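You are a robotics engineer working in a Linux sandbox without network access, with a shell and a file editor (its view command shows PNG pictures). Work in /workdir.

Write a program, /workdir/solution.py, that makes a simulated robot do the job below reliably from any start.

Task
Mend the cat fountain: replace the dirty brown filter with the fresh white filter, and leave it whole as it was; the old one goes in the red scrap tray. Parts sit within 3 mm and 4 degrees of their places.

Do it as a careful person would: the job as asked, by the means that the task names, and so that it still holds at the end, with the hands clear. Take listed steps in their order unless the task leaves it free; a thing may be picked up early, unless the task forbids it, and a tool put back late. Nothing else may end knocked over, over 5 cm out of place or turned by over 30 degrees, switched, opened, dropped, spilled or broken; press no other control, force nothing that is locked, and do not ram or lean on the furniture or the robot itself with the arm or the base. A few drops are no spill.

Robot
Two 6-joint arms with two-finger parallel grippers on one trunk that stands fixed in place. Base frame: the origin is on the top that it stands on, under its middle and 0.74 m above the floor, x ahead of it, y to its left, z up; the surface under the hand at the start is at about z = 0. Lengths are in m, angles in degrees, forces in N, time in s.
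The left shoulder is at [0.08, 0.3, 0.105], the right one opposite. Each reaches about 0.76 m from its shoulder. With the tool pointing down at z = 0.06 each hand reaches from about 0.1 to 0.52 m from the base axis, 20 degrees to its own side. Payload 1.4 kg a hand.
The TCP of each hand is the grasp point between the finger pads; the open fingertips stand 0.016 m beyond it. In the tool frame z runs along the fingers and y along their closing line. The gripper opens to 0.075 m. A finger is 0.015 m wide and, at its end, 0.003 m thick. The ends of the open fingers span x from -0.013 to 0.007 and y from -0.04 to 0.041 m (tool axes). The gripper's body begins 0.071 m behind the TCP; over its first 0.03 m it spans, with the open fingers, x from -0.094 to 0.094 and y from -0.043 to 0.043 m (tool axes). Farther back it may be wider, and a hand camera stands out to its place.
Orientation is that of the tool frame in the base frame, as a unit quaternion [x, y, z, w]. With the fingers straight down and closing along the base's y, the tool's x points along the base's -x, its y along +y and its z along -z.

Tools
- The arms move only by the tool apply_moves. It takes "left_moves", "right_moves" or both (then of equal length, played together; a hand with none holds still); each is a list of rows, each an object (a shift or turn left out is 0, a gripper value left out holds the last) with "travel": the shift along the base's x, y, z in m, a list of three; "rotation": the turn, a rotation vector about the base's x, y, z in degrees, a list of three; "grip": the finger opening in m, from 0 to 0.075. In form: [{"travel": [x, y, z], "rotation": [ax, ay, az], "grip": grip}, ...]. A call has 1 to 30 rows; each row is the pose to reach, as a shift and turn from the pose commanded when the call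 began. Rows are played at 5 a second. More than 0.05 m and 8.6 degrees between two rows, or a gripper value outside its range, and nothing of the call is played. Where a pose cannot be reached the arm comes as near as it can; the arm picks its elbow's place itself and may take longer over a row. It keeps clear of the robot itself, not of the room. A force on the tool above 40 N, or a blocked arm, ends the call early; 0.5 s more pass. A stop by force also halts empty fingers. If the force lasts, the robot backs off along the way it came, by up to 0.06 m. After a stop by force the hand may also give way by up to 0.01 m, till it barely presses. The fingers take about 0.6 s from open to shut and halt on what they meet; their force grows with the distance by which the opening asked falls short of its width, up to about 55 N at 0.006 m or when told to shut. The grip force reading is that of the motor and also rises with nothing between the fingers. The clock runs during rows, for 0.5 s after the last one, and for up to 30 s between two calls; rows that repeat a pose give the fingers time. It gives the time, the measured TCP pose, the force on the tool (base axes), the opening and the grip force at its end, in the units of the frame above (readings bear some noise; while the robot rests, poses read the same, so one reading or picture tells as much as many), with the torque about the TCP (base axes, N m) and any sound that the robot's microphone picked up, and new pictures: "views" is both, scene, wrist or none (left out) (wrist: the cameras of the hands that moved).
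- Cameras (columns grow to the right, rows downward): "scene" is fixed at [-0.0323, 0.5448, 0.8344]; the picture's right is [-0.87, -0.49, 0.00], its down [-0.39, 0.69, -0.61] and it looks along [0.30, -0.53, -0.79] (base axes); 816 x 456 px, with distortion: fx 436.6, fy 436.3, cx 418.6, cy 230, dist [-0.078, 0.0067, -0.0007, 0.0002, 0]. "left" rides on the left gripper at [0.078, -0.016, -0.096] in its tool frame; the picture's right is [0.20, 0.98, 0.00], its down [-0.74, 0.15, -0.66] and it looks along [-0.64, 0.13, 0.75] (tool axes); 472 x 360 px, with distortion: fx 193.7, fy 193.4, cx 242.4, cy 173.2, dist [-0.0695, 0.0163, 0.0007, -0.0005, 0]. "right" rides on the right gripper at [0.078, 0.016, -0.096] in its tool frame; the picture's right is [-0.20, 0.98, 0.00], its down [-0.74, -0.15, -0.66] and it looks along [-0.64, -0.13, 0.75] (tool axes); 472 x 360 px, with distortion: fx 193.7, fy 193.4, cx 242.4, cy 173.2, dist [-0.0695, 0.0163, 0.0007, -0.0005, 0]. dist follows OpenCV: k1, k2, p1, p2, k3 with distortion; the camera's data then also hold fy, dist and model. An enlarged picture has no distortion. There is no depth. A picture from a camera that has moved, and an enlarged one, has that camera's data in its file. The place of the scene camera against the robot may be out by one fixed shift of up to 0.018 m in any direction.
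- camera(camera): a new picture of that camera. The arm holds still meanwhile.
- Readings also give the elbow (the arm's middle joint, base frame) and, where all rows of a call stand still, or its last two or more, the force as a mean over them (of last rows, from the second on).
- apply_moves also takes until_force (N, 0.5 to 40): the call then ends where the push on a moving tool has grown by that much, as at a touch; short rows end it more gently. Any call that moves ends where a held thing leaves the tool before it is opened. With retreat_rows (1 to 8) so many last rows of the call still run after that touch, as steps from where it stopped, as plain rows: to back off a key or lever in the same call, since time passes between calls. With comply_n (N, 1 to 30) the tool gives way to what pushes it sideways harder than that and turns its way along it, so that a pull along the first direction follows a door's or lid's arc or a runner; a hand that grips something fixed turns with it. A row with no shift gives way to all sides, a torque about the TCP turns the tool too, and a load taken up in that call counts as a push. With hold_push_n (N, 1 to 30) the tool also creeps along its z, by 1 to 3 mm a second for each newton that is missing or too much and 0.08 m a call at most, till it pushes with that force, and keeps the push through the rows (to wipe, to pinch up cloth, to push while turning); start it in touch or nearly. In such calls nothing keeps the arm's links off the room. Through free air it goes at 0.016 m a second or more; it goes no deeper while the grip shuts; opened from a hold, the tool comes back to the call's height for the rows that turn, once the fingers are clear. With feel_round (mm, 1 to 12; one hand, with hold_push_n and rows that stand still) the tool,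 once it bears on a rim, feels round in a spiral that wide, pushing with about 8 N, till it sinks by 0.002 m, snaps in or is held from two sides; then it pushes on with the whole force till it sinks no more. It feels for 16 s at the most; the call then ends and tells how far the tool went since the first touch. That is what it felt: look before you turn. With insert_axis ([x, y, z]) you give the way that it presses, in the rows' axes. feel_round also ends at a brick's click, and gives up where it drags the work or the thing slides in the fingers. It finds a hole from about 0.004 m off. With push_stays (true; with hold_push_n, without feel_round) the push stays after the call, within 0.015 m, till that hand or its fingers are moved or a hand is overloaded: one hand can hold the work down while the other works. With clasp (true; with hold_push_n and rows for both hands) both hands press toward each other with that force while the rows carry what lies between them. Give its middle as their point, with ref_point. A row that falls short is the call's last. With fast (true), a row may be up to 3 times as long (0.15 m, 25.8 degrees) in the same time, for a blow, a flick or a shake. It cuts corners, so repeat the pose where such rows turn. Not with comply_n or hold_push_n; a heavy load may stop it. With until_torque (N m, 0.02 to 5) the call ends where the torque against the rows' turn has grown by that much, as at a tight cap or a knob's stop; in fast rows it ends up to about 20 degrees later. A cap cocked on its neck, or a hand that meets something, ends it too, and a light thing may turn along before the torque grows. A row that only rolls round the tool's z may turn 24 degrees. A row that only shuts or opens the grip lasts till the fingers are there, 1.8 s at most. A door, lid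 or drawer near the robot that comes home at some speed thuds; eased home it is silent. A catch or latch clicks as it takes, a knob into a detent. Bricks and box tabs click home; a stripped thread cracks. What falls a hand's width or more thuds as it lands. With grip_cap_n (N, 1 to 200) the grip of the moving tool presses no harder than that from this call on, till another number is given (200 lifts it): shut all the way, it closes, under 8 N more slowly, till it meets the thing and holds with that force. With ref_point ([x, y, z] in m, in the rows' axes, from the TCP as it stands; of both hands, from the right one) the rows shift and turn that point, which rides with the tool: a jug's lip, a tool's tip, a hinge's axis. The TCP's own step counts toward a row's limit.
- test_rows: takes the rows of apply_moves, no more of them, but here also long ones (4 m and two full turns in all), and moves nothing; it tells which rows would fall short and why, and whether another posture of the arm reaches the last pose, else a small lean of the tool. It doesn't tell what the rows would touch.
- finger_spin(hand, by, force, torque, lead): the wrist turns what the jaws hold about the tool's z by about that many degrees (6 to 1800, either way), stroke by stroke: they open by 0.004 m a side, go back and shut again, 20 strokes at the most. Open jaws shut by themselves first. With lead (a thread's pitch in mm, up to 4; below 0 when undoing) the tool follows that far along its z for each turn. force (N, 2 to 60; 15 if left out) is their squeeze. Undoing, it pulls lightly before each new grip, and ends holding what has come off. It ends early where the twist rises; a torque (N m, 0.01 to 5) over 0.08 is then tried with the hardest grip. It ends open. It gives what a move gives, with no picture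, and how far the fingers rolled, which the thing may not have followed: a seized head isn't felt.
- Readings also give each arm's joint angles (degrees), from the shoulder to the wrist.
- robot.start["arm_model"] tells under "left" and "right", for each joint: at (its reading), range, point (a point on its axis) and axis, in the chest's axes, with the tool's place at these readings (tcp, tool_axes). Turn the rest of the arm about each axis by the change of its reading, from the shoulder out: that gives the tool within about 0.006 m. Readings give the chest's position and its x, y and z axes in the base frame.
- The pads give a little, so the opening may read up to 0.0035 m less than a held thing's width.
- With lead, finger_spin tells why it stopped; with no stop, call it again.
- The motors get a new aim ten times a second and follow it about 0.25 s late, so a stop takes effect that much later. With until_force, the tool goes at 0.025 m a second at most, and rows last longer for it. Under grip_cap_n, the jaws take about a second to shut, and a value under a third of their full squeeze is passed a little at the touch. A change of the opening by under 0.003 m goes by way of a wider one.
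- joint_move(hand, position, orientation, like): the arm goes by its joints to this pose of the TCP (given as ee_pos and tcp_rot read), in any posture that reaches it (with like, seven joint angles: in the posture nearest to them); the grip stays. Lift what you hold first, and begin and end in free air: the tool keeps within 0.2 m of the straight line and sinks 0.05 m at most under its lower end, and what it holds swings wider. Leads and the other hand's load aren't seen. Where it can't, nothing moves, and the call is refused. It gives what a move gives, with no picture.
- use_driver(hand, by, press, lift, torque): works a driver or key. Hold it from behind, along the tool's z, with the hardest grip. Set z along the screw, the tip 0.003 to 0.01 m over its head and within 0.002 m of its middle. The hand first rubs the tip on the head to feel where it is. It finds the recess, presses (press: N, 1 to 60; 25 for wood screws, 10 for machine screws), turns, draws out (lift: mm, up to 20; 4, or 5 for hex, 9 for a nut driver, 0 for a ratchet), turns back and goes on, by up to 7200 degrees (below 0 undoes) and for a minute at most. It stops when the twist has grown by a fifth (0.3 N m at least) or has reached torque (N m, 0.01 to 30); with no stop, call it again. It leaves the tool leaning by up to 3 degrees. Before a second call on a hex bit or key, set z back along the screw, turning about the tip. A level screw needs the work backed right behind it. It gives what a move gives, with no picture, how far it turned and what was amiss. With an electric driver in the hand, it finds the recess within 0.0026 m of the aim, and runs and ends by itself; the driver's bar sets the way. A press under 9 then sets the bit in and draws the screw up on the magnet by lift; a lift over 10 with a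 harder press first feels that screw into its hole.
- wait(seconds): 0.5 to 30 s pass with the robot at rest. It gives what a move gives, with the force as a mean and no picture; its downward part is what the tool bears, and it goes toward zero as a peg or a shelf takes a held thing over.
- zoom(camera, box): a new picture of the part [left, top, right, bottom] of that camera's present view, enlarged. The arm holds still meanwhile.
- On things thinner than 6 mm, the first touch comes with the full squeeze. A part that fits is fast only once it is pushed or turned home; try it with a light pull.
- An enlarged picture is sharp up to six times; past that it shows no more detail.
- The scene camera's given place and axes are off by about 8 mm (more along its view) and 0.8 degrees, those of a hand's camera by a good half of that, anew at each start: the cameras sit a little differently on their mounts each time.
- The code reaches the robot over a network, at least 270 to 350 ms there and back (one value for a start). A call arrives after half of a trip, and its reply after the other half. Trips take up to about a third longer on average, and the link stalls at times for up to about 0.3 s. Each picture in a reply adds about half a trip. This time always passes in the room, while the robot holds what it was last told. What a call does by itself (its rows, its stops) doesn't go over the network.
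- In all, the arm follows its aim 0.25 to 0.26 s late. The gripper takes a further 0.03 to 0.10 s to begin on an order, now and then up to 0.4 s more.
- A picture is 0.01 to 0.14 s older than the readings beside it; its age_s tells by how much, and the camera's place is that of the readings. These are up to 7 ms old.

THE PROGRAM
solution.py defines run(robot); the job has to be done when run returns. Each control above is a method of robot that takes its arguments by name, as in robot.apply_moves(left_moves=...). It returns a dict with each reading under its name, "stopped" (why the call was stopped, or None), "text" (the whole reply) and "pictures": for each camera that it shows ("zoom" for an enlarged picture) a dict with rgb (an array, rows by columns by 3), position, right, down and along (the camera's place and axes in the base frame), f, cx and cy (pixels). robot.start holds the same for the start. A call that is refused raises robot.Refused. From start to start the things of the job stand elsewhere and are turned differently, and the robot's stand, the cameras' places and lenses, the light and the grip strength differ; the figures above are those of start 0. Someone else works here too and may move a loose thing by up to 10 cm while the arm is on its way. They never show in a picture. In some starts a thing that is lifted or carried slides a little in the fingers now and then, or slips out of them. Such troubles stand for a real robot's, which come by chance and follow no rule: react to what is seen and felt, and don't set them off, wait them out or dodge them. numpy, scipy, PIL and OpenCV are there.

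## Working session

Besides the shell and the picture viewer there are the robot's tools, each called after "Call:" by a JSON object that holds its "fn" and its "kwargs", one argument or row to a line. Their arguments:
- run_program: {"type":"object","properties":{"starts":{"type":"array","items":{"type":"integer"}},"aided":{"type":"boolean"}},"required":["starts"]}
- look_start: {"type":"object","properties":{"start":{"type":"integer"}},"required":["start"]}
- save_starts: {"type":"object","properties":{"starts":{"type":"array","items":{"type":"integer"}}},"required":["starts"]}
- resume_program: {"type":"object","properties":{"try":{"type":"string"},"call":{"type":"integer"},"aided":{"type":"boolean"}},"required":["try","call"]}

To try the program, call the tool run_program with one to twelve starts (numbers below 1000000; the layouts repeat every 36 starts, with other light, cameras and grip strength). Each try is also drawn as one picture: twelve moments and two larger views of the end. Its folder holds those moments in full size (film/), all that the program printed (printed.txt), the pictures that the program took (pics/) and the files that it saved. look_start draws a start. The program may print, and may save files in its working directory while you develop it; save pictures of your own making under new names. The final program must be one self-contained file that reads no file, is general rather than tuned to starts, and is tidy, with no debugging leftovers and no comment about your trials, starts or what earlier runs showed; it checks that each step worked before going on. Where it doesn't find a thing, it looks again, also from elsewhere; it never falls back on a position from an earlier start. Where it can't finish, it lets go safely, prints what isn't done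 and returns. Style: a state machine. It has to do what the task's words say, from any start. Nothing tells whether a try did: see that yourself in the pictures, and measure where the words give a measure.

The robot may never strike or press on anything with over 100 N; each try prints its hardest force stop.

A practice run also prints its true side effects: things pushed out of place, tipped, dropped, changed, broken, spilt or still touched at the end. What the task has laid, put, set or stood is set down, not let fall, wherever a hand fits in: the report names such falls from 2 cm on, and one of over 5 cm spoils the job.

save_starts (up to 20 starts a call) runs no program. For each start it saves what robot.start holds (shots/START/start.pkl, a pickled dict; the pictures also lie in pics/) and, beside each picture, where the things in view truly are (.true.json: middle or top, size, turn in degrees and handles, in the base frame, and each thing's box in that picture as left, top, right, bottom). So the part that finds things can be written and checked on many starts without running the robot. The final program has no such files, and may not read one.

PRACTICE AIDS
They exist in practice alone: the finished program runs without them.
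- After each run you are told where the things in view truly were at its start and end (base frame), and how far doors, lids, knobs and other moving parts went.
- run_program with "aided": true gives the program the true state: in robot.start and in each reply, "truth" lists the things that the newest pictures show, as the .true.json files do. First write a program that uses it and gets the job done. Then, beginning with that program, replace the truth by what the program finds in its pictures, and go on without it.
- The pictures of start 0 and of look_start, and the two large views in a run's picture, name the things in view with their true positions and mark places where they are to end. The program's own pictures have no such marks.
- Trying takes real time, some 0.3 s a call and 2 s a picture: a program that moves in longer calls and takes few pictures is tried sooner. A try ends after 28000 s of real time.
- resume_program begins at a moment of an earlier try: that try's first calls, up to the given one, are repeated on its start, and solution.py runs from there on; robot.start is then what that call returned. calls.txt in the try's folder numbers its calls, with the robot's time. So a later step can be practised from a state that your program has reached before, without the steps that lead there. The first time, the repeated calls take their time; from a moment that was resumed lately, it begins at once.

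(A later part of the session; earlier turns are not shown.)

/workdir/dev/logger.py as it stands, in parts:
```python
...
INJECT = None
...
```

```bash
cd /workdir/dev; cat src/50_calib.py src/60_plan.py; cat logger.py
```

```text
# ---------------------------------------------------------------- calibration

def finger_tips(views, tool, opening):
    """The middle between the open fingers' tips in the tool's axes, or None. The views are taken against different
    backgrounds, so only the fingers are dark in all of them; the tool's pose is that of the last."""
    brightness = np.max([view.rgb.max(2) + np.ptp(view.rgb, axis=2) for view in views], axis=0)
    view, pixels = views[-1], []
    along, across = np.meshgrid(np.arange(-18, 18, 0.1), np.arange(-14, 14, 0.1), indexing="ij")
    apart = opening + 0.003
    for sign in (-1, 1):
        tip = TIP_CORNER + [0, sign * apart / 2, 0]
        middle, beyond = view.project(tool.apply([tip, tip + 0.002 * UP]))
        axis = unit(beyond - middle) * view.scale(tool.apply(tip)) * 1e-3
        grid = middle + along[..., None] * axis + across[..., None] * [-axis[1], axis[0]]
        patch = sample(brightness, grid)
        dark = patch < (np.percentile(patch, 3) + np.percentile(patch, 70)) / 2
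        labels = cv2.connectedComponents(dark.astype(np.uint8))[1]
        finger = labels == np.bincount(labels[0], minlength=2)[1:].argmax() + 1
        rows = np.nonzero(finger.sum(1) > 12)[0]
        end = rows[-1] if len(rows) > 60 else len(patch)
        cut_off = end > len(patch) - 5 or finger[end - 15:, [0, -1]].any()
        if cut_off or (finger[[end - 15, end - 30, end - 60]].sum(1) > [72, 92, 140]).any():
            return None
        pixels.append(grid[end, int(round(np.nonzero(finger[end - 15:end + 1])[1].mean()))])
    rays = view.rays(pixels) @ tool.R
    depths = np.linalg.lstsq(np.c_[-rays[0], rays[1]], [0, apart, 0], rcond=None)[0]
    tips = rays * depths[:, None]
    if norm(tips[1] - tips[0] - [0, apart, 0]) > 0.002:
        return None
    return tool.inverse().apply(view.pose.p) + tips.mean(0)


class Calibration:
    """Finds both arms' joint offsets and camera mounts from views of the fingertips and of the resting dish."""

    SPREAD = np.array([2.0, 1.5, 3.0, 3.0, 2.0, 2.0, 5.0, 5.0, 5.0, 0.4, 0.4, 0.4])

    def __init__(self, arms):
        self.arms, self.shifts, self.sightings = arms, {}, []
        for arm in arms:
            arm.errors = np.zeros(12)

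    def add_tips(self, arm, tips):
        arm.errors[6:9] = self.shifts[arm] = 1e3 * (TIP_CORNER - tips)

    def add_dish(self, arm, dish):
        """Takes the dish as the arm's camera sees it now. Returns its corrected pose, and whether all views agree."""
        seen = arm.camera_pose(arm.q, arm.errors).inverse() @ dish
        self.sightings.append((arm, arm.q, seen))
        fit = least_squares(self.misses, np.concatenate([each.errors for each in self.arms]),
                            max_nfev=8, loss="soft_l1", f_scale=3)
        for each, errors in zip(self.arms, fit.x.reshape(-1, 12)):
            each.errors = errors.copy()
        return arm.camera_pose(arm.q, arm.errors) @ seen, np.abs(fit.fun).max() < 7

    def misses(self, x):
        errors = dict(zip(self.arms, x.reshape(-1, 12)))
        poses = [arm.camera_pose(q, errors[arm]) @ seen for arm, q, seen in self.sightings]
        places = np.array([[*pose.p[:2], wrap(pose.yaw - poses[0].yaw, DISH.period)] for pose in poses])
        return np.concatenate(
            [errors[arm] / self.SPREAD for arm in self.arms]
            + [(errors[arm][6:9] - shift) / 0.4 for arm, shift in self.shifts.items()]
            + [np.r_[(pose.p[2] - DISH.seat) / 0.001, np.degrees(pose.R[:2, 2]) / 0.15] for pose in poses]
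            + [((places - places.mean(0)) / [0.001, 0.001, 0.2]).ravel()])


# ---------------------------------------------------------------- planning

CARRY_HEIGHT = 0.14     # a carried part's foot passes over the pipe at this height


def gripping(arm, part, pose, lean, spin):
    """The tool's pose that holds the part by its hub, tilted as the part is."""
    pinch = pose.apply(part.grip * UP)
    R = pose.R @ rot_z(-pose.yaw) @ arm.stance(pinch, lean, spin).R
    return Pose(pinch - R @ PINCH, R)


def clears_fountain(tool, fountain):
    housing = tool.apply(HOUSING) - fountain
    return not ((np.hypot(*housing[:, :2].T) < BASIN.radius + 0.015) & (housing[:, 2] < BASIN.body[1] + 0.012)).any()


def plan_grip(arm, part, pose, goal, fountain, turn_free):
    """The easiest way for the arm to take the part from its pose to the goal, or None: the part's pose in the
    tool's axes, and the goal, turned as it suits (by the part's period, or any way if turn_free)."""
    @lru_cache(maxsize=None)
    def ends(lean, spin, at_goal):
        end = goal if at_goal else pose
        low = gripping(arm, part, end, lean, spin)
        high = gripping(arm, part, end.level(CARRY_HEIGHT), lean, spin)
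        return [high, low, high] if clears_fountain(low, fountain) and arm.joints(high)[1] and arm.joints(low)[1] else []

    swing = arm.azimuth(goal.p) - arm.azimuth(pose.p)
    first, step = (swing, 10.0) if turn_free else (wrap(goal.yaw - pose.yaw), part.period)
    options = []
    for lean, spin, periods in product((15, 11, 19, 7, 23, 27, 31), range(-60, 61, 10), range(-9, 10)):
        turn = first + periods * step
        goal_spin = round(wrap(spin + turn - swing))
        if abs(goal_spin) <= 60:
            unlike_before = periods != 0 and part is not FRESH_FILTER and not turn_free
            cost = abs(lean - 15) + 0.15 * abs(spin) + 0.25 * abs(goal_spin) + 20 * unlike_before
            options.append((cost, lean, spin, goal_spin, turn))
    checks = 0
    for _, lean, spin, goal_spin, turn in sorted(options):
        if ends(lean, spin, False) and ends(lean, goal_spin, True):
            if arm.permits(ends(lean, spin, False) + ends(lean, goal_spin, True)):
                return gripping(arm, part, pose, lean, spin).inverse() @ pose, Pose(goal.p, rot_z(pose.yaw + turn))
            checks += 1
            if checks > 60:
                break
    return None


def watch_pose(arm, fountain, other, postures):
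    """Where the arm's camera best sees the basin and a part over it from the side, past its own fingers,
    while it stays clear of the other arm in the given postures."""
    sights, outward, options = BASIN.bounds(Pose(fountain), 0.0), np.sign(arm.base[1]), []
    grid = product((0.17, 0.2, 0.23, 0.27), range(-40, 101, 20), range(15, 60, 4), range(-45, 91, 15))
    for distance, turn, lean, roll in grid:
        point = fountain - distance * heading(arm.azimuth(fountain) - outward * turn) + 0.26 * UP
        pose = arm.stance(arm.within(point, 0.15, 0.42), lean).turned(outward * roll)
        arm.lens.pose = pose @ arm.mount
        pixels = arm.lens.project(sights) / arm.lens.size
        astray = np.abs(pixels - np.clip(pixels, 0.02, [0.98, 0.42])).max()
        options.append((400 * astray + 100 * distance + 0.3 * abs(turn - 5) + abs(lean - 35) + 0.2 * abs(roll), pose))
    least_gap = 0.035
    for _, pose in sorted(options, key=lambda option: option[0])[:1000]:
        gap = arm.clearance(pose, other, postures) if arm.joints(pose)[1] else 0.0
        if gap > least_gap:
            if arm.permits([pose.shifted([0.0, -0.012 * outward, 0.0])] * len(postures), other, postures):
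                return pose
            least_gap = gap + 0.004
    raise Trouble(f"the {arm.side} hand finds no room to watch the basin")


def parking_spot(arm, part, room, fountain):
    """The best place on bare table for the part, or None. The dish gets the first choice."""
    from_base, from_fountain = TABLE - arm.base, TABLE - fountain
    radius, distance = np.linalg.norm(from_base, axis=-1), np.linalg.norm(from_fountain, axis=-1)
    past_fountain = np.abs(np.cross(unit(from_base), fountain - arm.base)[..., 2]) < 0.17
    usable = (radius > 0.235) & (radius < 0.43) & (distance > 0.24) & (from_base[..., 0] > 0) & ~past_fountain
    cost = 0.3 * distance + np.abs(radius - 0.29) + 2 * np.maximum(from_fountain[..., 0] - 0.03, 0)
    for each in (DISH, DAISY):
        spare = room - each.radius
        merit = np.where(usable & (spare > 0.025), 4 * np.minimum(spare, 0.06) - cost, -np.inf)
        spot = TABLE[np.unravel_index(merit.argmax(), merit.shape)] if merit.max() > -np.inf else None
        if each is part:
            return spot
        if spot is not None:
            room = np.minimum(room, np.linalg.norm(TABLE - spot, axis=-1) - each.radius - 0.025)


# ================================================================ development only
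import pickle, traceback
np.set_printoptions(suppress=True, linewidth=200, precision=1)
LOG = []; OUT = open('log.txt', 'w'); CTX = dict(state='', truth={}, calls=0, time=0)
def say(*a): print(*a, file=OUT, flush=True)
def ps(p): return 'None' if not p else '%s tilt %.1f yaw %.1f' % (p.p * 1e3, p.tilt, p.yaw)
TN = {'basin': 'fountain basin', 'dish': 'blue fountain dish', 'daisy': 'daisy spout', 'fresh filter': 'fresh white filter', 'dirty filter': 'dirty brown filter', 'tray': 'red scrap tray'}
def tr(name):
    t = CTX['truth'].get(TN[name])
    return '' if not t else '  [true %s z %s tilt %s yaw %s]' % ([round(1e3 * c) for c in t['centre'][:2]], round(1e3 * t['foot_top_z'][0]), t['tilt'], t['yaw'])
class Spy:
    def __init__(self, robot): self.r = robot; self.start = robot.start; self.Refused = robot.Refused
    def __getattr__(self, name):
        def call(**k):
            r = getattr(self.r, name)(**k); CTX['calls'] += 1; CTX['time'] = r.get('time_s', CTX['time'])
            if 'truth' in r and name in ('camera', 'zoom'): CTX['truth'] = {t['name']: t for t in r['truth'] if 'centre' in t}
            odd = [l for l in r['text'].split('\n') if not l.startswith(('left_', 'right_', 'chest', 'time', 'head pan', 'left joints allow', 'right joints allow'))]
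            if name == 'apply_moves' and (r.get('stopped') or odd): say('   !!', name, r.get('stopped'), '|', ' / '.join(odd)[:400], '|', r.get('heard'))
            if name == 'apply_moves' and CTX['state'] == 'press': say('   force', [r[k[:-5] + 'ft_force'] for k in k], [r[k[:-5] + 'ee_pos'] for k in k])
            if name == 'test_rows' and 'every row' not in r['text']: say('   test:', r['text'][:200])
            return r
        return call
_look = Arm.look
def look(self, points=None):
    v = _look(self, points); v.n = len(LOG); t = self.pose
    LOG.append(dict(tag='%d %s' % (v.n, CTX['state']), side=self.side, rgb=cv2.imencode('.png', v.rgb.astype(np.uint8))[1].ravel(), K=v.K, dist=v.dist, p=v.pose.p, R=v.pose.R, tp=t.p, tR=t.R, w=self.opening, truth=CTX['truth'], fits=[], zoom=points is not None))
    return v
Arm.look = look
_measure = measure
def measure(view, thing, guess, rough=False, covers=()):
    p = _measure(view, thing, guess, rough, covers)
    LOG[view.n]['fits'].append(dict(name=thing.name, guess=(guess.p, guess.R), rough=rough, covers=[(c.pose.p, c.pose.R, c.radius, c.low, c.high) for c in covers], pose=p and (p.p, p.R)))
    say('   #%d %s %s%s: %s%s%s' % (view.n, LOG[view.n]['side'][0], thing.name, '~' * rough, ps(p), ' d=%s' % ((p.p - guess.p) * 1e3) if p else ' guess %s' % (guess.p * 1e3), tr(thing.name)))
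    return p
def _wrap(cls, name, show):
    f = getattr(cls, name)
    def g(self, *a, **k):
        r = f(self, *a, **k); say(show(self, a, r)); return r
    setattr(cls, name, g)
def _state(name):
    f = getattr(Job, name)
    def g(self):
        CTX['state'] = name
        say('%s %s  call %d t=%.0f' % (name.upper(), self.todo and (self.part.name, self.destination), CTX['calls'], CTX['time']))
        try: return f(self)
        except Exception as e: say('  TROUBLE', repr(e)); raise
    setattr(Job, name, g)
for s in State:
    if s is not State.DONE: _state(s.name.lower())
_wrap(Calibration, 'add_dish', lambda s, a, r: '   cal %s %s worst %.1f' % (a[0].side, a[0].errors, np.abs(s.misses(np.concatenate([x.errors for x in s.arms]))).max()))
_wrap(Calibration, 'add_tips', lambda s, a, r: '   tips %s %s' % (a[0].side, a[0].errors[6:9]))
_wrap(Job, 'on_pipe_axis', lambda s, a, r: '  => %s' % ps(r))
_lower = Arm.lower; _move = Arm.move; LAG = []
def move(self, *a, **k):
    _move(self, *a, **k); LAG.append(round(1e3 * (self.pose.p[2] - a[-1].p[2]), 1))
def lower(self, goal, *a):
    LAG.clear(); r = _lower(self, goal, *a); say('   lower r=%.2f: %s off %s lags %s' % (self.radius(goal.p), r, (self.pose.p - goal.p) * 1e3, list(map(float, LAG)))); return r
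Arm.move, Arm.lower = move, lower
_watch = watch_pose
def watch_pose(arm, fountain, other, postures):
    r = _watch(arm, fountain, other, postures); say('   watch', arm.side, (r.p - fountain) * 100, 'gap %.3f' % arm.clearance(r, other, postures)); return r
_wrap(Arm, 'grip', lambda s, a, r: '   grip %.4f -> %.4f' % (a[0], s.opening))
_plan = plan_grip
def plan_grip(arm, part, pose, goal, *a):
    r = _plan(arm, part, pose, goal, *a)
    say('   plan', arm.side, r and ('lean %.0f' % (180 - r[0].tilt), ps(r[1]), 'r %.2f %.2f' % (arm.radius(pose.p), arm.radius(goal.p))))
    return r
INJECT = None
#INJ
def arm_injection(job, spy):
    """opens the fingers once in chosen steps, where the part is a chosen distance from the fountain's axis"""
    import zlib
    rng = np.random.default_rng(zlib.crc32(np.asarray(spy.start['pictures']['scene']['rgb']).tobytes()) + INJECT['seed'])
    plan = {n: rng.uniform(*INJECT['range'][STEPS[6 - n][0].name[:3]]) for n in INJECT['steps'](rng)}
    say('injections', plan); real = spy.r.apply_moves
    def apply_moves(**k):
        key = job.arm.side + '_moves'; n = len(job.todo)
        if job.holding and n in plan and CTX['state'] in ('carry', 'aim') and key in k and job.todo[0] in STEPS:
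            rows = k[key]; d = [norm((job.held_pose.p + r['travel'] - job.fountain)[:2]) for r in rows]
            for i in range(len(rows) - 1):
                if min(d[i:i + 2]) <= plan[n] <= max(d[i:i + 2]):
                    t = (plan[n] - d[i]) / (d[i + 1] - d[i]); j = max(i + int(round(t)) - 1, 0)
                    rows[j]['grip'] = job.part.width + 0.008
                    rows += [dict(rows[-1]) for _ in range(min(30, j + 6) - len(rows))]
                    if j + 4 >= len(rows): del rows[j]['grip']; break
                    rows[j + 4]['grip'] = 0.0
                    say('  INJECT', job.part.name, 'd=%.3f' % plan.pop(n)); break
        return real(**k)
    class Wrapped:
        def __getattr__(s, name): return apply_moves if name == 'apply_moves' else getattr(robot_, name)
    robot_ = spy.r; spy.r = Wrapped()
def run(robot):
    try:
        spy = Spy(robot); job = Job(spy)
        if INJECT: arm_injection(job, spy)
        job.run()
    except Exception: say(traceback.format_exc()); raise
    finally: say('END call %d t=%.0f pictures %d' % (CTX['calls'], CTX['time'], len(LOG))); pickle.dump(LOG, open('log.pkl', 'wb'))
```

```bash
cd /workdir/dev; cat -n src/70_job.py | sed -n 1,260p
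```

```text
     1	
     2	
     3	# ---------------------------------------------------------------- the job
     4	
     5	State = Enum("State", "WAKE CALIBRATE SURVEY PLAN APPROACH GRASP LIFT CARRY AIM SET_DOWN THREAD SEAT PRESS "
     6	                      "RELEASE CHECK INSPECT FIND GIVE_UP DONE")
     7	ASIDE, IN_TRAY, ON_PIPE = "aside", "into the tray", "onto the pipe"
     8	STEPS = ((DAISY, ASIDE), (DISH, ASIDE), (DIRTY_FILTER, IN_TRAY),
     9	         (FRESH_FILTER, ON_PIPE), (DISH, ON_PIPE), (DAISY, ON_PIPE))
    10	MOST_TROUBLES = 7       # for one step
    11	
    12	
    13	class Job:
    14	    """The state machine. Each state is the method of the same name, which returns the next state."""
    15	
    16	    def __init__(self, robot):
    17	        self.robot = robot
    18	        self.arms = [Arm(robot, side) for side in SIDES]
    19	        self.calibrated = False
    20	        self.poses = {}                                     # where each thing was last seen
    21	        self.stack = [BASIN, DIRTY_FILTER, DISH, DAISY]     # what the fountain consists of at present
    22	        self.yaws = {}                                      # how the parts sat in the fountain
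    23	        self.rests = {}                                     # for each part, a place on the table or the tray
    24	        self.todo = list(STEPS)
    25	        self.troubles = Counter()
    26	        self.arm, self.holding = self.arms[0], False
    27	        self.in_hand = self.goal = None                     # the part's pose in the tool's axes, and where it is to go
    28	
    29	    def run(self):
    30	        state = State.WAKE
    31	        while state is not State.DONE:
    32	            try:
    33	                state = getattr(self, state.name.lower())()
    34	            except (Trouble, self.robot.Refused) as trouble:
    35	                print(f"{state.name}: {trouble}")
    36	                state = self.after_trouble()
    37	
    38	    def after_trouble(self):
    39	        self.troubles[len(self.todo)] += 1
    40	        if self.troubles[len(self.todo)] > MOST_TROUBLES:
    41	            return State.GIVE_UP
    42	        if not self.calibrated:
    43	            return State.WAKE
    44	        if FRESH_FILTER not in self.poses or TRAY not in self.poses:
    45	            return State.SURVEY
    46	        if not self.todo:
    47	            return State.INSPECT
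    48	        return State.LIFT if self.holding else State.FIND
    49	
    50	    @property
    51	    def part(self):
    52	        return self.todo[0][0]
    53	
    54	    @property
    55	    def destination(self):
    56	        return self.todo[0][1]
    57	
    58	    @property
    59	    def base(self):
    60	        """The thing by which the part's goal is found."""
    61	        return TRAY if self.destination == IN_TRAY else DISH if self.part is DAISY else BASIN
    62	
    63	    @property
    64	    def eye(self):
    65	        """The arm that looks at that thing. A filter or the dish hides the basin from the hand that holds it."""
    66	        return self.other(self.arm) if self.base is BASIN else self.arm
    67	
    68	    @property
    69	    def fountain(self):
    70	        return self.poses[BASIN].p
    71	
    72	    @property
    73	    def held_pose(self):
    74	        return self.arm.pose @ self.in_hand
    75	
    76	    def other(self, arm):
    77	        return self.arms[arm is self.arms[0]]
    78	
    79	    def tool_for(self, pose):
    80	        return pose @ self.in_hand.inverse()
    81	
    82	    def covers(self):
    83	        return self.part.covers(self.held_pose) if self.holding else []
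    84	
    85	    # ---- seeing
    86	
    87	    def note(self, thing, pose):
    88	        """Remembers a thing's pose; the parts of the fountain go with each other."""
    89	        if thing in self.stack and abs(pose.p[2] - thing.seat) < 0.01 or not self.calibrated:
    90	            for each in self.stack:
    91	                self.poses[each] = Pose(pose.p, self.poses.get(each, pose).R).level(each.seat)
    92	        self.poses[thing] = pose if thing.grip else pose.level(0.0)
    93	        return pose
    94	
    95	    def sight(self, arm, thing, guess=None, rough=False):
    96	        """The pose of a thing that stands about where it is thought to, or None."""
    97	        guess = guess or self.poses[thing]
    98	        view = arm.look(thing.bounds(guess, 0.03 if rough else 0.012))
    99	        pose = measure(view, thing, guess, rough, self.covers())
   100	        if not pose and not rough:
   101	            pose = measure(view, thing, guess, True, self.covers())
   102	        return self.note(thing, pose) if pose and self.could_rest(thing, pose) else None
   103	
   104	    def could_rest(self, thing, pose):
   105	        """Whether the thing can stand like this. What looks like a white filter floating is the basin's rim."""
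   106	        if thing is FRESH_FILTER and pose.p[2] > 0.04 and pose.tilt < 18:
   107	            return norm((pose.p - self.fountain)[:2]) < 0.015
   108	        return -0.04 < pose.p[2] < 0.15 and pose.tilt < 60
   109	
   110	    def spot(self, arm, thing):
   111	        """The pose of a thing that is anywhere in the camera's present view, or None."""
   112	        last = self.poses.get(thing)
   113	        pose = last and self.sight(arm, thing)
   114	        if pose:
   115	            return pose
   116	        view = arm.look()
   117	        if thing in self.stack or not thing.grip:
   118	            heights = {thing.seat}
   119	        else:
   120	            heights = {0.0, thing.seat, DISH.seat + 0.01} if last else {0.0}
   121	        places = [(score, point) for z in heights for score, point in search(view, thing, z, self.covers())
   122	                  if min(each.radius(point) for each in self.arms) < 0.55
   123	                  and (z == 0 or not last or norm((point - self.fountain)[:2]) < 0.15)]
   124	        places.sort(key=lambda place: -place[0] - 0.3 * bool(last and norm((place[1] - last.p)[:2]) < 0.13))
   125	        for _, point in places[:4]:
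   126	            pose = self.sight(arm, thing, Pose(point, last.level(0.0).R if last else None), rough=True)
   127	            if pose:
   128	                return pose
   129	        return None
   130	
   131	    def seek(self, thing):
   132	        """Looks for a thing with the free hands, from near where it was and then all over the table.
   133	        Returns the arm that sees it."""
   134	        arms = [arm for arm in self.arms if not (self.holding and arm is self.arm)]
   135	        stances = [(arm, arm.lookout(direction)) for direction in LOOKOUTS for arm in arms]
   136	        if thing in self.poses:
   137	            last = at_height(self.poses[thing].p, 0.2)
   138	            stances[:0] = [(arm, arm.easy_stance(arm.within(last, 0.17, np.clip(arm.radius(last) - 0.07, 0.17, 0.42))))
   139	                           for arm in sorted(arms, key=lambda arm: arm.radius(last))]
   140	        for arm, stance in stances:
   141	            if stance is None:
   142	                continue
   143	            if not self.holding:
   144	                self.other(arm).go_home()
   145	            arm.travel(stance)
   146	            if self.spot(arm, thing):
   147	                return arm
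   148	        raise Trouble(f"the {thing.name} is nowhere to be seen")
   149	
   150	    def check_hold(self):
   151	        """Makes sure that the part is still in the fingers, and measures how it sits there."""
   152	        part, guess = self.part, self.held_pose
   153	        if self.arm.opening < part.width - 0.008:
   154	            self.holding, self.poses[part] = False, guess.level(0.0)
   155	            raise Trouble(f"the {part.name} slipped out of the fingers")
   156	        view = self.arm.look(part.bounds(guess, 0.012))
   157	        pose = measure(view, part, guess) or measure(view, part, guess, rough=True)
   158	        if pose:
   159	            self.in_hand = self.arm.pose.inverse() @ pose
   160	        self.poses[part] = self.held_pose
   161	
   162	    # ---- states: getting ready
   163	
   164	    def wake(self):
   165	        """Finds where each camera sits against its fingertips, and raises the hands."""
   166	        self.calibration = Calibration(self.arms)
   167	        for arm in self.arms:
   168	            views = [arm.look(arm.pose.apply(FINGERS))]
   169	            arm.travel(arm.easy_stance(at_height(arm.pose.p, 0.2)) or arm.lookout(0), 0.0, grip=OPEN)
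   170	            for direction in (-30, 0, 30, 60, -60):
   171	                arm.travel(arm.lookout(direction))
   172	                views.append(arm.look(arm.pose.apply(FINGERS)))
   173	                tips = finger_tips(views, arm.pose, arm.opening) if len(views) > 2 else None
   174	                if tips is not None:
   175	                    break
   176	            arm.go_home()
   177	            if tips is None:
   178	                raise Trouble(f"the {arm.side} camera doesn't show the fingertips")
   179	            self.calibration.add_tips(arm, tips)
   180	        return State.CALIBRATE
   181	
   182	    def calibrate(self):
   183	        """Finds the fountain, and corrects both arms' readings by looking at its dish from several sides."""
   184	        self.seek(DISH)
   185	        for arm in sorted(self.arms, key=lambda arm: arm.radius(self.fountain)):
   186	            self.other(arm).go_home()
   187	            for offset in ([-0.1, 0.06, 0.22], [0.0, 0.0, 0.195], [-0.06, -0.06, 0.19], None):
   188	                if offset:
   189	                    point = self.fountain + rot_z(arm.azimuth(self.fountain)) @ offset
   190	                    stance = arm.easy_stance(arm.within(point, 0.15, 0.46 + offset[0] / 2))
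   191	                else:
   192	                    stance = watch_pose(arm, self.fountain, self.other(arm), [self.other(arm).q])
   193	                if stance is None:
   194	                    continue
   195	                arm.travel(stance)
   196	                dish = self.sight(arm, DISH, rough=True) or self.spot(arm, DISH)
   197	                if not dish:
   198	                    raise Trouble("the dish is out of sight")
   199	                dish, agreed = self.calibration.add_dish(arm, dish)
   200	                if not agreed:
   201	                    raise Trouble("the views of the dish don't agree")
   202	                self.note(DISH, dish)
   203	            arm.go_home()
   204	        self.calibrated = True
   205	        return State.SURVEY
   206	
   207	    def survey(self):
   208	        """Makes sure of the fresh filter and the tray before the fountain is opened."""
   209	        self.seek(FRESH_FILTER)
   210	        self.seek(TRAY)
   211	        return State.PLAN
   212	
   213	    # ---- states: moving one part
   214	
   215	    def plan(self):
   216	        """Chooses the arm, the grip and the goal for the next step."""
   217	        part, pose = self.part, self.poses[self.part]
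   218	        goal = {ON_PIPE: Pose(at_height(self.fountain, part.seat), rot_z(self.yaws.get(part, 0.0))),
   219	                IN_TRAY: self.poses[TRAY].level(TRAY_FLOOR), ASIDE: pose}[self.destination]
   220	        for arm in sorted(self.arms, key=lambda arm: max(arm.radius(pose.p), arm.radius(goal.p))):
   221	            if arm.radius(pose.p) > 0.53:
   222	                continue
   223	            self.other(arm).go_home()
   224	            if self.destination == ASIDE:
   225	                goal = self.free_spot(arm, part) or self.rests.get(part)
   226	            if goal and self.choose_grip(arm, goal):
   227	                self.rests[part] = self.goal if self.destination != ON_PIPE else self.rests.get(part, pose)
   228	                return State.APPROACH
   229	        raise Trouble(f"neither arm can take the {part.name} {self.destination}")
   230	
   231	    def choose_grip(self, arm, goal):
   232	        plan = plan_grip(arm, self.part, self.poses[self.part], goal, self.fountain, self.destination != ON_PIPE)
   233	        if plan:
   234	            self.arm, (self.in_hand, self.goal) = arm, plan
   235	        return bool(plan)
   236	
   237	    def free_spot(self, arm, part):
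   238	        """A place on the table where the arm can lay the part, or None."""
   239	        views = []
   240	        for directions in ((0, 30, 60), (-30, -60)):
   241	            for direction in directions:
   242	                arm.travel(arm.lookout(direction))
   243	                views.append(arm.look())
   244	            spot = parking_spot(arm, part, free_room(views), self.fountain)
   245	            if spot is not None:
   246	                return Pose(spot)
   247	        return None
   248	
   249	    def approach(self):
   250	        """Brings the open hand over the part, and looks whether it is still there."""
   251	        arm, part, planned = self.arm, self.part, self.poses[self.part]
   252	        tool = self.tool_for(planned)
   253	        above = self.tool_for(planned.level(planned.p[2] + 0.08))
   254	        above.p[2] = max(min(above.p[2], TRAVEL_HEIGHT - 0.025), tool.p[2] + 0.04)
   255	        arm.travel(above, grip=part.width + 0.028)
   256	        pose = self.spot(arm, part)
   257	        if not pose:
   258	            raise Trouble(f"the {part.name} isn't where it was")
   259	        return State.GRASP if norm(pose.p - planned.p) < 0.02 and self.choose_grip(arm, self.goal) else State.PLAN
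   260	
```

```bash
cd /workdir/dev; cat -n src/70_job.py | sed -n 260,510p
```

```text
   260	
   261	    def grasp(self):
   262	        """Goes down round the hub, centres on it by sight, and grips."""
   263	        arm, part = self.arm, self.part
   264	        for lift in (0.025, 0.0, 0.0, 0.0):
   265	            planned = self.poses[part]
   266	            tool = self.tool_for(planned @ Pose(lift * UP))
   267	            if lift == 0 and norm(arm.pose.p - tool.p) < 0.001:
   268	                break
   269	            if arm.pose.p[2] - tool.p[2] > 0.004 and arm.lower(tool):
   270	                raise Trouble(f"the hand met something over the {part.name}")
   271	            arm.settle(tool)
   272	            pose = self.sight(arm, part)
   273	            if not pose or norm(pose.p - planned.p) > 0.008:
   274	                raise Trouble(f"the {part.name} has moved")
   275	        if part in self.stack:
   276	            self.yaws.setdefault(FRESH_FILTER if part is DIRTY_FILTER else part, self.poses[part].yaw)
   277	        arm.grip(0.0)
   278	        if abs(arm.opening - part.width) > 0.005:
   279	            raise Trouble(f"the fingers missed the {part.name}")
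   280	        self.in_hand, self.holding = arm.pose.inverse() @ self.poses[part], True
   281	        self.stack = [each for each in self.stack if each is not part]
   282	        return State.LIFT
   283	
   284	    def lift(self):
   285	        """Draws the part straight up till it is clear of everything."""
   286	        if self.arm.opening > self.part.width - 0.008:
   287	            pose = self.held_pose
   288	            height = CARRY_HEIGHT + self.part.radius * np.sin(np.radians(pose.tilt)) * (pose.tilt > 5)
   289	            self.arm.move(self.tool_for(Pose(at_height(pose.p, height), pose.R)), step=0.008)
   290	        self.check_hold()
   291	        return State.CARRY
   292	
   293	    def carry_to(self, point, height=CARRY_HEIGHT):
   294	        """Carries the part level, turned as it is to end."""
   295	        clear = self.tool_for(self.goal.level(CARRY_HEIGHT)).p[2]
   296	        self.arm.travel(self.tool_for(Pose(at_height(point, height), self.goal.R)), clear)
   297	
   298	    def carry(self):
   299	        """Takes the part over its goal; short of the tray, so that the camera sees past the part."""
   300	        arm, point = self.arm, self.goal.p
   301	        self.other(arm).go_home()
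   302	        if self.destination == IN_TRAY:
   303	            point = arm.within(point, 0.0, max(arm.radius(point) - 0.06, 0.18))
   304	        self.carry_to(point)
   305	        self.check_hold()
   306	        return State.SET_DOWN if self.destination == ASIDE else State.AIM
   307	
   308	    def aim(self):
   309	        """Looks again at what is to take the part, and brings the part right over it."""
   310	        arm, eye, base, planned = self.arm, self.eye, self.base, self.goal
   311	        if eye is not arm:
   312	            eye.travel(watch_pose(eye, self.fountain, arm, [arm.q, arm.joints(self.tool_for(planned), arm.q)[0]]))
   313	        pose = self.sight(eye, base)
   314	        in_place = pose and norm((pose.p - planned.p)[:2]) < 0.025
   315	        if not in_place:
   316	            self.other(arm).go_home()
   317	            self.carry_to(arm.lookout(0).p)
   318	            self.seek(base)
   319	        self.goal = Pose(at_height(self.poses[base].p, planned.p[2]), planned.R)
   320	        if base is TRAY:
   321	            self.goal = self.goal.turned(arm.azimuth(self.goal.p) - arm.azimuth(planned.p))
   322	        elif not in_place:
   323	            raise Trouble(f"the {base.name} isn't where it was")
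   324	        self.carry_to(self.goal.p)
   325	        self.check_hold()
   326	        return State.THREAD if self.destination == ON_PIPE else State.SET_DOWN
   327	
   328	    def set_down(self):
   329	        """Lowers the part till the table or the tray bears it. In the tray it is shifted to the middle."""
   330	        arm = self.arm
   331	        arm.move(self.tool_for(self.goal.shifted(0.05 * UP)), step=0.015)
   332	        self.check_hold()
   333	        arm.settle(self.tool_for(self.goal.shifted(0.045 * UP)), 0.002)
   334	        arm.lower(self.tool_for(self.goal.shifted(0.012 * UP)))
   335	        for shifts_left in (2, 1, 0):
   336	            if not arm.lower(self.tool_for(self.goal.shifted(-0.04 * UP)), 0.006):
   337	                raise Trouble(f"nothing bears the {self.part.name}")
   338	            arm.relax()
   339	            self.check_hold()
   340	            rest = self.held_pose
   341	            if self.destination == ASIDE:
   342	                break
   343	            if not self.sight(arm, TRAY, Pose(rest.p - TRAY_FLOOR * UP, self.poses[TRAY].R), rough=True):
   344	                raise Trouble("the tray isn't under the filter")
   345	            self.goal = Pose(at_height(self.poses[TRAY].p, self.goal.p[2]), self.goal.R)
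   346	            if norm((rest.p - self.goal.p)[:2]) < 0.002 or not shifts_left:
   347	                break
   348	            arm.move(self.tool_for(rest.shifted(0.01 * UP)), step=0.005, free=False)
   349	            arm.settle(self.tool_for(self.goal.level(rest.p[2] + 0.008)))
   350	        if rest.p[2] > self.goal.p[2] + 0.022:
   351	            raise Trouble(f"something is in the way of the {self.part.name}")
   352	        return State.RELEASE
   353	
   354	    def on_pipe_axis(self):
   355	        """The held part's pose in axes that stand at the pipe's foot, from one picture of both."""
   356	        arm, part, eye, base = self.arm, self.part, self.eye, self.base
   357	        if arm.opening < part.width - 0.008:
   358	            self.check_hold()
   359	        guess = self.held_pose
   360	        view = eye.look(np.vstack([part.bounds(guess, 0.008), base.bounds(self.poses[base], -0.02 * (base is DISH))]))
   361	        pose = measure(view, part, guess)
   362	        under = measure(view, base, self.poses[base], covers=part.covers(pose or guess))
   363	        if not pose or not under:
   364	            raise Trouble(f"the {part.name} and the {base.name} aren't both in sight")
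   365	        self.note(base, under)
   366	        return (under @ Pose(-base.seat * UP, rot_z(-under.yaw))).inverse() @ pose
   367	
   368	    def tool_to(self, seen, point):
   369	        """The tool's pose that takes the part from where it is seen to a point in the same axes, upright."""
   370	        held = self.held_pose
   371	        upright = rot_z(wrap(self.goal.yaw - held.yaw)) @ rot_z(seen.yaw) @ seen.R.T @ held.R
   372	        return self.tool_for(Pose(held.p + point - seen.p, upright))
   373	
   374	    def thread(self):
   375	        """Centres the bore just over the pipe, and tries whether it goes on."""
   376	        arm, part, tool_to = self.arm, self.part, self.tool_to
   377	        mouth = BASIN.height - part.bore
   378	        seen = self.on_pipe_axis()
   379	        for aim in [np.zeros(3), np.zeros(3), *ring(0.0015, 0.0, np.radians([0, 120, 240, 60, 180, 300]))]:
   380	            for _ in range(6):
   381	                centred = norm((seen.p - aim)[:2]) < 0.002
   382	                if norm((seen.p - aim)[:2]) < 0.0007 and seen.p[2] < mouth + 0.005 and seen.tilt < 1.2:
   383	                    break
   384	                arm.move(tool_to(seen, aim + (mouth + (0.003 if centred else 0.006)) * UP), step=0.005)
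   385	                seen = self.on_pipe_axis()
   386	            arm.heard = ""
   387	            arm.lower(tool_to(seen, aim + (mouth - 0.009) * UP))
   388	            seen = self.on_pipe_axis()
   389	            if seen.p[2] < mouth - 0.0035 and norm(seen.p[:2]) < 0.003:
   390	                return State.SEAT
   391	            arm.move(tool_to(seen, at_height(seen.p, mouth + 0.006)), step=0.005, free=False)
   392	            self.check_hold()
   393	            seen = self.on_pipe_axis()
   394	        raise Trouble(f"the {part.name} doesn't go onto the pipe")
   395	
   396	    def seat(self):
   397	        """Slides the part down the pipe. The dish has some play on it, so it is centred just over its seat."""
   398	        arm, part = self.arm, self.part
   399	        seen = self.on_pipe_axis()
   400	        if part is DISH:
   401	            arm.lower(self.tool_to(seen, (part.seat + 0.005) * UP))
   402	            for corrections_left in (3, 2, 1, 0):
   403	                seen = self.on_pipe_axis()
   404	                if norm(seen.p[:2]) < 0.0007 or not corrections_left:
   405	                    break
   406	                arm.move(self.tool_to(seen, (part.seat + 0.005) * UP), step=0.005, free=False)
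   407	        arm.lower(self.tool_to(seen, at_height(seen.p, part.seat - 0.004)))
   408	        return State.PRESS if part is DAISY else State.RELEASE
   409	
   410	    def press(self):
   411	        """Pushes the daisy home till it snaps in."""
   412	        arm = self.arm
   413	        for depth in (0.008, 0.014, 0.02, 0.028):
   414	            if "snap" not in arm.heard:
   415	                arm.move(arm.pose.shifted(-depth * UP), step=0.004, free=False)
   416	        if "snap" not in arm.heard:
   417	            raise Trouble("the daisy doesn't snap in")
   418	        return State.RELEASE
   419	
   420	    def release(self):
   421	        """Lets the part go where it rests, and rises."""
   422	        arm, part = self.arm, self.part
   423	        arm.relax()
   424	        self.poses[part] = self.held_pose
   425	        self.let_go()
   426	        arm.move(arm.raised(arm.pose, arm.pose.p[2] + 0.035), step=0.01)
   427	        self.other(arm).go_home()
   428	        return State.CHECK
   429	
   430	    def let_go(self):
   431	        self.arm.grip(self.part.width + 0.02)
   432	        self.holding = False
   433	
   434	    def lies_aside(self):
   435	        """Whether the part lies flat on the table, out of the way of everything else."""
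   436	        part, pose = self.part, self.poses[self.part]
   437	        gaps = [norm((other.p - pose.p)[:2]) - part.radius - thing.radius - 0.03 * (thing is BASIN)
   438	                for thing, other in self.poses.items() if thing is not part]
   439	        return pose.p[2] < 0.025 and pose.tilt < 9 and min(gaps) > 0.005
   440	
   441	    def in_tray(self):
   442	        """Whether the dirty filter lies flat in the tray, as one hand sees both."""
   443	        pose = self.spot(self.seek(TRAY), DIRTY_FILTER)
   444	        offset = pose and self.poses[TRAY].inverse() @ pose
   445	        return bool(offset and (np.abs(offset.p[:2]) < [0.032, 0.024]).all() and offset.tilt < 6)
   446	
   447	    def check(self):
   448	        """Looks whether the part lies as it should."""
   449	        arm, part = self.arm, self.part
   450	        pose = self.spot(arm, part)
   451	        if not pose:
   452	            raise Trouble(f"the {part.name} isn't where it was let go")
   453	        if self.destination == ON_PIPE:
   454	            good = abs(pose.p[2] - part.seat) < 0.004 and pose.tilt < 4
   455	        else:
   456	            good = self.in_tray() if self.destination == IN_TRAY else self.lies_aside()
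   457	        if not good:
   458	            raise Trouble(f"the {part.name} doesn't lie as it should")
   459	        if self.destination == ON_PIPE:
   460	            self.stack.append(part)
   461	            self.note(part, pose)
   462	        self.todo.pop(0)
   463	        return State.PLAN if self.todo else State.INSPECT
   464	
   465	    def find(self):
   466	        """Takes the empty hand away, and looks for the part wherever it is."""
   467	        self.let_go()
   468	        self.arm = self.seek(self.part)
   469	        return State.CHECK if self.destination == ASIDE and self.lies_aside() else State.PLAN
   470	
   471	    # ---- states: ending
   472	
   473	    def inspect(self):
   474	        """Looks over the finished work, and takes the hands clear."""
   475	        if not self.in_tray():
   476	            self.todo.append((DIRTY_FILTER, IN_TRAY))
   477	            raise Trouble("the dirty filter is out of the tray")
   478	        for arm in self.arms:
   479	            arm.go_home()
   480	        print("The fountain is whole, with the fresh filter in it; the dirty one lies in the tray.")
   481	        return State.DONE
   482	
   483	    def give_up(self):
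   484	        """Lays down what is held, takes the hands clear, and tells what is left."""
   485	        print("Not done: " + ("; ".join(f"{part.name} {where}" for part, where in self.todo) or "the last look"))
   486	        with suppress(Trouble, self.robot.Refused):
   487	            self.other(self.arm).go_home()
   488	        if self.holding:
   489	            self.goal = self.rests[self.part]
   490	            with suppress(Trouble, self.robot.Refused):
   491	                self.lift()
   492	                self.carry_to(self.goal.p)
   493	            with suppress(Trouble, self.robot.Refused):
   494	                self.arm.lower(self.tool_for(self.held_pose.level(-0.03)))
   495	            with suppress(Trouble, self.robot.Refused):
   496	                self.arm.relax()
   497	                self.let_go()
   498	        with suppress(Trouble, self.robot.Refused):
   499	            self.arm.go_home()
   500	        return State.DONE
   501	
   502	
   503	def run(robot):
   504	    Job(robot).run()
```

```bash
cd /workdir/runs; ls; ls 014_start25; for d in 01[0-5]_*; do n=$(grep -c "slipped" $d/log.txt 2>/dev/null); i=$(grep -c "  INJECT" $d/log.txt 2>/dev/null); [ "$n" != 0 ] && echo $d slips $n inj $i; done; cat 014_start25/printed.txt
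```

```text
002_start1
004_start1
005_start1
006_start1
006_start3
007_start1
007_start11
007_start3
008_start1
009_start1
010_start1
011_start1
011_start31
011_start4
011_start8
012_start12
012_start22
012_start26
012_start31
012_start32
012_start4
012_start6
012_start8
013_start12
013_start31
013_start32
013_start41
013_start44
013_start49
013_start56
013_start61
013_start64
013_start65
013_start69
013_start71
014_start12
014_start25
014_start28
014_start31
014_start32
014_start41
014_start42
014_start5
014_start56
014_start71
015_start0
015_start10
015_start12
015_start13
015_start14
015_start15
015_start16
015_start18
015_start19
015_start2
015_start20
015_start9
calls.txt
film
film.png
log.pkl
log.txt
pics
printed.txt
solution.py
013_start65 slips 1 inj 0
014_start25 slips 1 inj 0
014_start28 slips 1 inj 0
014_start42 slips 3 inj 0
015_start0 slips 2 inj 1
015_start10 slips 1 inj 1
015_start12 slips 3 inj 3
015_start13 slips 2 inj 2
015_start14 slips 1 inj 1
015_start15 slips 2 inj 2
015_start16 slips 6 inj 6
015_start18 slips 1 inj 0
015_start19 slips 1 inj 1
015_start2 slips 1 inj 1
015_start20 slips 1 inj 1
015_start9 slips 1 inj 1
CARRY: the right arm was stopped (stopped in row 30 (right hand): the held thing left the tool; the commanded pose is now the measured one)
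LIFT: the daisy slipped out of the fingers
FIND: the daisy is nowhere to be seen
FIND: the daisy is nowhere to be seen
FIND: the daisy is nowhere to be seen
FIND: the daisy is nowhere to be seen
FIND: the daisy is nowhere to be seen
FIND: the daisy is nowhere to be seen
Not done: daisy aside; dish aside; dirty filter into the tray; fresh filter onto the pipe; dish onto the pipe; daisy onto the pipe
```

```bash
cd /workdir/dev; cat show.py t6.py t11.py t14.py inj_report.py ed.py
```

```text
exec(open('/workdir/dev/lib.py').read())
TH={t.name:t for t in (BASIN,DISH,DAISY,FRESH_FILTER,DIRTY_FILTER,TRAY)}
def covs(f): return [Cover(Pose(c[0],c[1]),*c[2:]) for c in f['covers']]
def pic(l):
    v=mkview(l);P=[];G=[]
    for f in l['fits']:
        if f['pose'] is not None:
            p=Pose(*f['pose']);m,n,px,g=match_edges(v,TH[f['name']],p,0.001,covs(f));P+=list(p.apply(m));G+=list(g)
    return draw(v,np.array(P),2,G,l['tag']+' '+l['side'][0]+' '+' '.join(f['name'][:5]+('' if f['pose'] is not None else '-') for f in l['fits']))
if __name__=='__main__':
    L=load(sys.argv[1]);idx=[]
    for a in sys.argv[2].split(','):
        a=[int(x) for x in a.split('-')];idx+=list(range(a[0],min(a[-1]+1,len(L))))
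    n=2 if len(idx)<=4 else 3 if len(idx)<=6 else 4 if len(idx)<=12 else 5
    sheet([pic(L[i]) for i in idx],n,(1600//n,1600//n*360//472))
exec(open('/workdir/dev/lib.py').read())
class R:
    def __init__(s,st): s.start=st
Arm.permits=lambda s,p: True
def truth(n):
    T={}
    for f in glob.glob(f'/workdir/shots/{n}/pics/*.true.json'):
        j=json.load(open(f)); 
        for t in (j if isinstance(j,list) else j.get('things',j.get('truth',[]))): T[t['name']]=t
    return T
if __name__=='__main__':
  for n in range(36):
    if not os.path.exists(f'/workdir/shots/{n}/start.pkl'): continue
    st=pickle.load(open(f'/workdir/shots/{n}/start.pkl','rb'));T=truth(n)
    arms=[Arm(R(st),s) for s in SIDES]
    g=lambda k: np.array(T[k]['centre']) if k in T else None
    F=g('blue fountain dish');W=g('fresh white filter');Y=g('red scrap tray')
    out=[]
    for nm,p in (('F',F),('W',W),('T',Y)): out.append('%s %s r %.2f %.2f'%(nm,np.round(p[:2]*100).astype(int),*[a.radius(p) for a in arms]) if p is not None else nm+' ?')
    F0=at_height(F,0)
    res=[]
    for a in arms:
        r=''
        r+='d' if plan_grip(a,DISH,Pose(at_height(F,DISH.seat)),Pose(at_height(F,DISH.seat)),F0,False) else '-'
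        r+='o' if Y is not None and plan_grip(a,DIRTY_FILTER,Pose(at_height(F,.056)),Pose(at_height(Y,.004)),F0,True) else '-'
        r+='n' if W is not None and plan_grip(a,FRESH_FILTER,Pose(at_height(W,0)),Pose(at_height(F,.056)),F0,False) else '-'
        r+='w' if watch_pose(a,F0) else '-'
        res.append(r)
    print(n,' | '.join(out),res,flush=True)
__name__='x';exec(open('/workdir/dev/show.py').read())
def picd(l):
    v=mkview(l);im=draw(v,[],2,text=l['tag'])
    for f in l['fits']:
        if f['pose'] is None: continue
        p=Pose(*f['pose']);m,n,px,good=match_edges(v,TH[f['name']],p,0.002,covs(f));d=((v.project(p.apply(m))-px)*n).sum(1)/v.scale(p.p)
        for u,gd,e in zip(v.project(p.apply(m)),good,d): cv2.circle(im,tuple(np.round(u*2+.5).astype(int).tolist()),4,(0,0,255) if not gd else (0,255,0) if abs(e)<max(5e-4,.8/v.scale(p.p)) else (255,0,255),-1)
    return im
if len(sys.argv)>1:
    ims=[]
    for a in sys.argv[1:]:
        run,idx=a.split(':');L=load(run);ims+=[picd(L[int(i)]) for i in idx.split(',')]
    n=2 if len(ims)<=4 else 3 if len(ims)<=9 else 4
    sheet(ims,n,(1600//n,1600//n*360//472))
# draws the edges at the *guess* refined, for failed fits
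__name__='x';exec(open('/workdir/dev/show.py').read())
def picf(l,k=0):
    v=mkview(l);im=draw(v,[],2,text=l['tag'])
    f=l['fits'][k];th=TH[f['name']];g=Pose(*f['guess'])
    spread=np.array([0.01,0.01,0.005,.04,.04,1e-4])
    best=max((fit_outline(v,look,g,spread,covs(f),0.007)+(look,) for look in ([th,th.in_shade()] if th in FILTERS else [th])),key=lambda a:a[1])
    p,share,look=best
    m,n,px,good=match_edges(v,look,p,0.002,covs(f));d=((v.project(p.apply(m))-px)*n).sum(1)/v.scale(p.p)
    for u,gd,e in zip(v.project(p.apply(m)),good,d): cv2.circle(im,tuple(np.round(u*2+.5).astype(int).tolist()),3,(0,0,255) if not gd else (0,255,0) if abs(e)<max(5e-4,.8/v.scale(p.p)) else (255,0,255),-1)
    cv2.putText(im,'%.2f'%share,(4,60),0,0.9,(255,0,255),2)
    return im
ims=[]
for a in sys.argv[1:]:
    run,idx=a.split(':');L=load(run);ims+=[picf(L[int(i)]) for i in idx.split(',')]
n=2 if len(ims)<=4 else 3 if len(ims)<=9 else 4
sheet(ims,n,(1600//n,1600//n*360//472))
import sys,glob,re,os
for r in sorted(glob.glob('/workdir/runs/%s*'%sys.argv[1])):
    T=open(r+'/log.txt').read().split('\n');out=[]
    for i,l in enumerate(T):
        if 'INJECT' in l or ('left the tool' in l and 'TROUBLE' in l):
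            j=next((k for k in range(i,len(T)) if T[k].startswith('FIND')),None)
            if j is None: out.append(l.strip()+' (no find)');continue
            e=next(k for k in range(j+1,len(T)) if T[k][:1].isupper())
            m=[x for x in T[j:e] if '[true' in x]
            f=[x for x in m if 'None' not in x]
            out.append('%s -> %s %s %s'%(l.strip()[7:] if 'INJECT' in l else 'REAL',m and m[-1][m[-1].index('[true'):],m and m[0].split()[0]+'-'+m[-1].split()[0],'found '+re.search(r': (\[.*?) d=',f[-1]).group(1) if f else 'NOT FOUND'))
    p=open(r+'/printed.txt').read().strip().split('\n')
    print(os.path.basename(r),'|',p[-1][:60]);[print('    ',o) for o in out]
def sub(f,*pairs):
    p='/workdir/dev/'+(f if '/' in f or f=='logger.py' else 'src/'+f);s=open(p).read()
    for a,b in zip(pairs[::2],pairs[1::2]):
        assert s.count(a)==1,(s.count(a),a)
        s=s.replace(a,b)
    open(p,'w').write(s)
```

```bash
cd /workdir/runs; grep -n -B12 -A14 "slipped" 015_start18/log.txt | cut -c1-220; echo ------; grep -n -B8 -A3 "slipped" 015_start0/log.txt | cut -c1-220 | head -50; cat 015_start18/printed.txt
```

```text
64-   lower r=0.38: False off [ 0.4  0.1 -0.3] lags [1.4, 0.1, -0.3]
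65-   #40 l dish: [303.1   8.8  80.3] tilt 0.2 yaw 1.1 d=[ 0.   0.1 -0.3]  [true [299, 9] z 80 tilt 0 yaw -99.0]
66-   grip 0.0000 -> 0.0387
67-LIFT ('dish', 'aside')  call 110 t=194
68-   #41 l dish: [302.9  11.  139.2] tilt 0.5 yaw 1.0 d=[0.4 0.3 0.1]  [true [298, 11] z 139 tilt 0 yaw -99.0]
69-CARRY ('dish', 'aside')  call 112 t=197
70-   #42 l dish: [243.4 553.5 137.6] tilt 0.8 yaw 105.6 d=[-0.7 -0.3 -0.4]  [true [244, 551] z 133 tilt 2 yaw 6.0]
71-SET_DOWN ('dish', 'aside')  call 115 t=206
72-   #43 l dish: [242.8 557.3   0.6] tilt 2.0 yaw 107.9 d=[ -3.7  -2.5 -52.6]  [true [246, 553] z 0 tilt 0 yaw 8.0]
73-   !! apply_moves stopped in row 1 (left hand): the held thing left the tool; the commanded pose is now the measured one | stopped in row 1 (left hand): the held thing left the tool; the commanded pose is now the meas
74-  TROUBLE Trouble('the left arm was stopped (stopped in row 1 (left hand): the held thing left the tool; the commanded pose is now the measured one)')
75-LIFT ('dish', 'aside')  call 118 t=211
76:  TROUBLE Trouble('the dish slipped out of the fingers')
77-GIVE_UP ('dish', 'aside')  call 118 t=211
78-END call 119 t=216 pictures 44
------
59-GRASP ('dish', 'aside')  call 92 t=158
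60-   lower r=0.34: False off [1.2 0.2 0.5] lags [-1.4, -0.3, 0.5]
61-   #38 r dish: [293.4 -51.1  81.2] tilt 0.2 yaw -0.5 d=[ 0.3 -0.7  0. ]  [true [285, -52] z 80 tilt 0 yaw -140.0]
62-   lower r=0.34: False off [-0.6 -0.5 -1.8] lags [-0.7, -2.0, -1.8]
63-   #39 r dish: [294.1 -51.8  80.8] tilt 0.1 yaw -0.8 d=[ 0.6 -0.7 -0.4]  [true [285, -52] z 80 tilt 0 yaw -140.0]
64-   #40 r dish: [293.6 -51.4  80.6] tilt 0.2 yaw -0.7 d=[-0.5  0.4 -0.2]  [true [285, -52] z 80 tilt 0 yaw -140.0]
65-   grip 0.0000 -> 0.0390
66-LIFT ('dish', 'aside')  call 110 t=182
67:  TROUBLE Trouble('the dish slipped out of the fingers')
68-FIND ('dish', 'aside')  call 111 t=184
69-   grip 0.0586 -> 0.0585
70-   #41 r dish: [293.7 -50.6  80.2] tilt 0.0 yaw -4.7 d=[-0.5  0.1 80.2]  [true [284, -50] z 80 tilt 0 yaw -144.0]
--
79-   lower r=0.34: False off [-0.1 -0.4  0.4] lags [0.5, 0.4, 0.4]
80-   #47 r dish: [293.6 -50.4  81.1] tilt 0.1 yaw -5.0 d=[ 0.2 -0.5 -0. ]  [true [284, -50] z 80 tilt 0 yaw -144.0]
81-   #48 r dish: [292.7 -49.8  80.6] tilt 0.2 yaw -4.9 d=[-0.9  0.6 -0.5]  [true [284, -50] z 80 tilt 0 yaw -144.0]
82-   grip 0.0000 -> 0.0386
83-LIFT ('dish', 'aside')  call 139 t=229
84-   #49 r dish: [291.3 -51.9 136.3] tilt 0.9 yaw -4.9 d=[ 0.3 -0.8  0.3]  [true [282, -52] z 134 tilt 1 yaw -145.0]
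85-CARRY ('dish', 'aside')  call 141 t=232
86-  INJECT dish d=0.059
87:  TROUBLE Trouble('the dish slipped out of the fingers')
88-GIVE_UP ('dish', 'aside')  call 142 t=239
89-END call 143 t=243 pictures 50
SET_DOWN: the left arm was stopped (stopped in row 1 (left hand): the held thing left the tool; the commanded pose is now the measured one)
LIFT: the dish slipped out of the fingers
Not done: dish aside; dirty filter into the tray; fresh filter onto the pipe; dish onto the pipe; daisy onto the pipe
```

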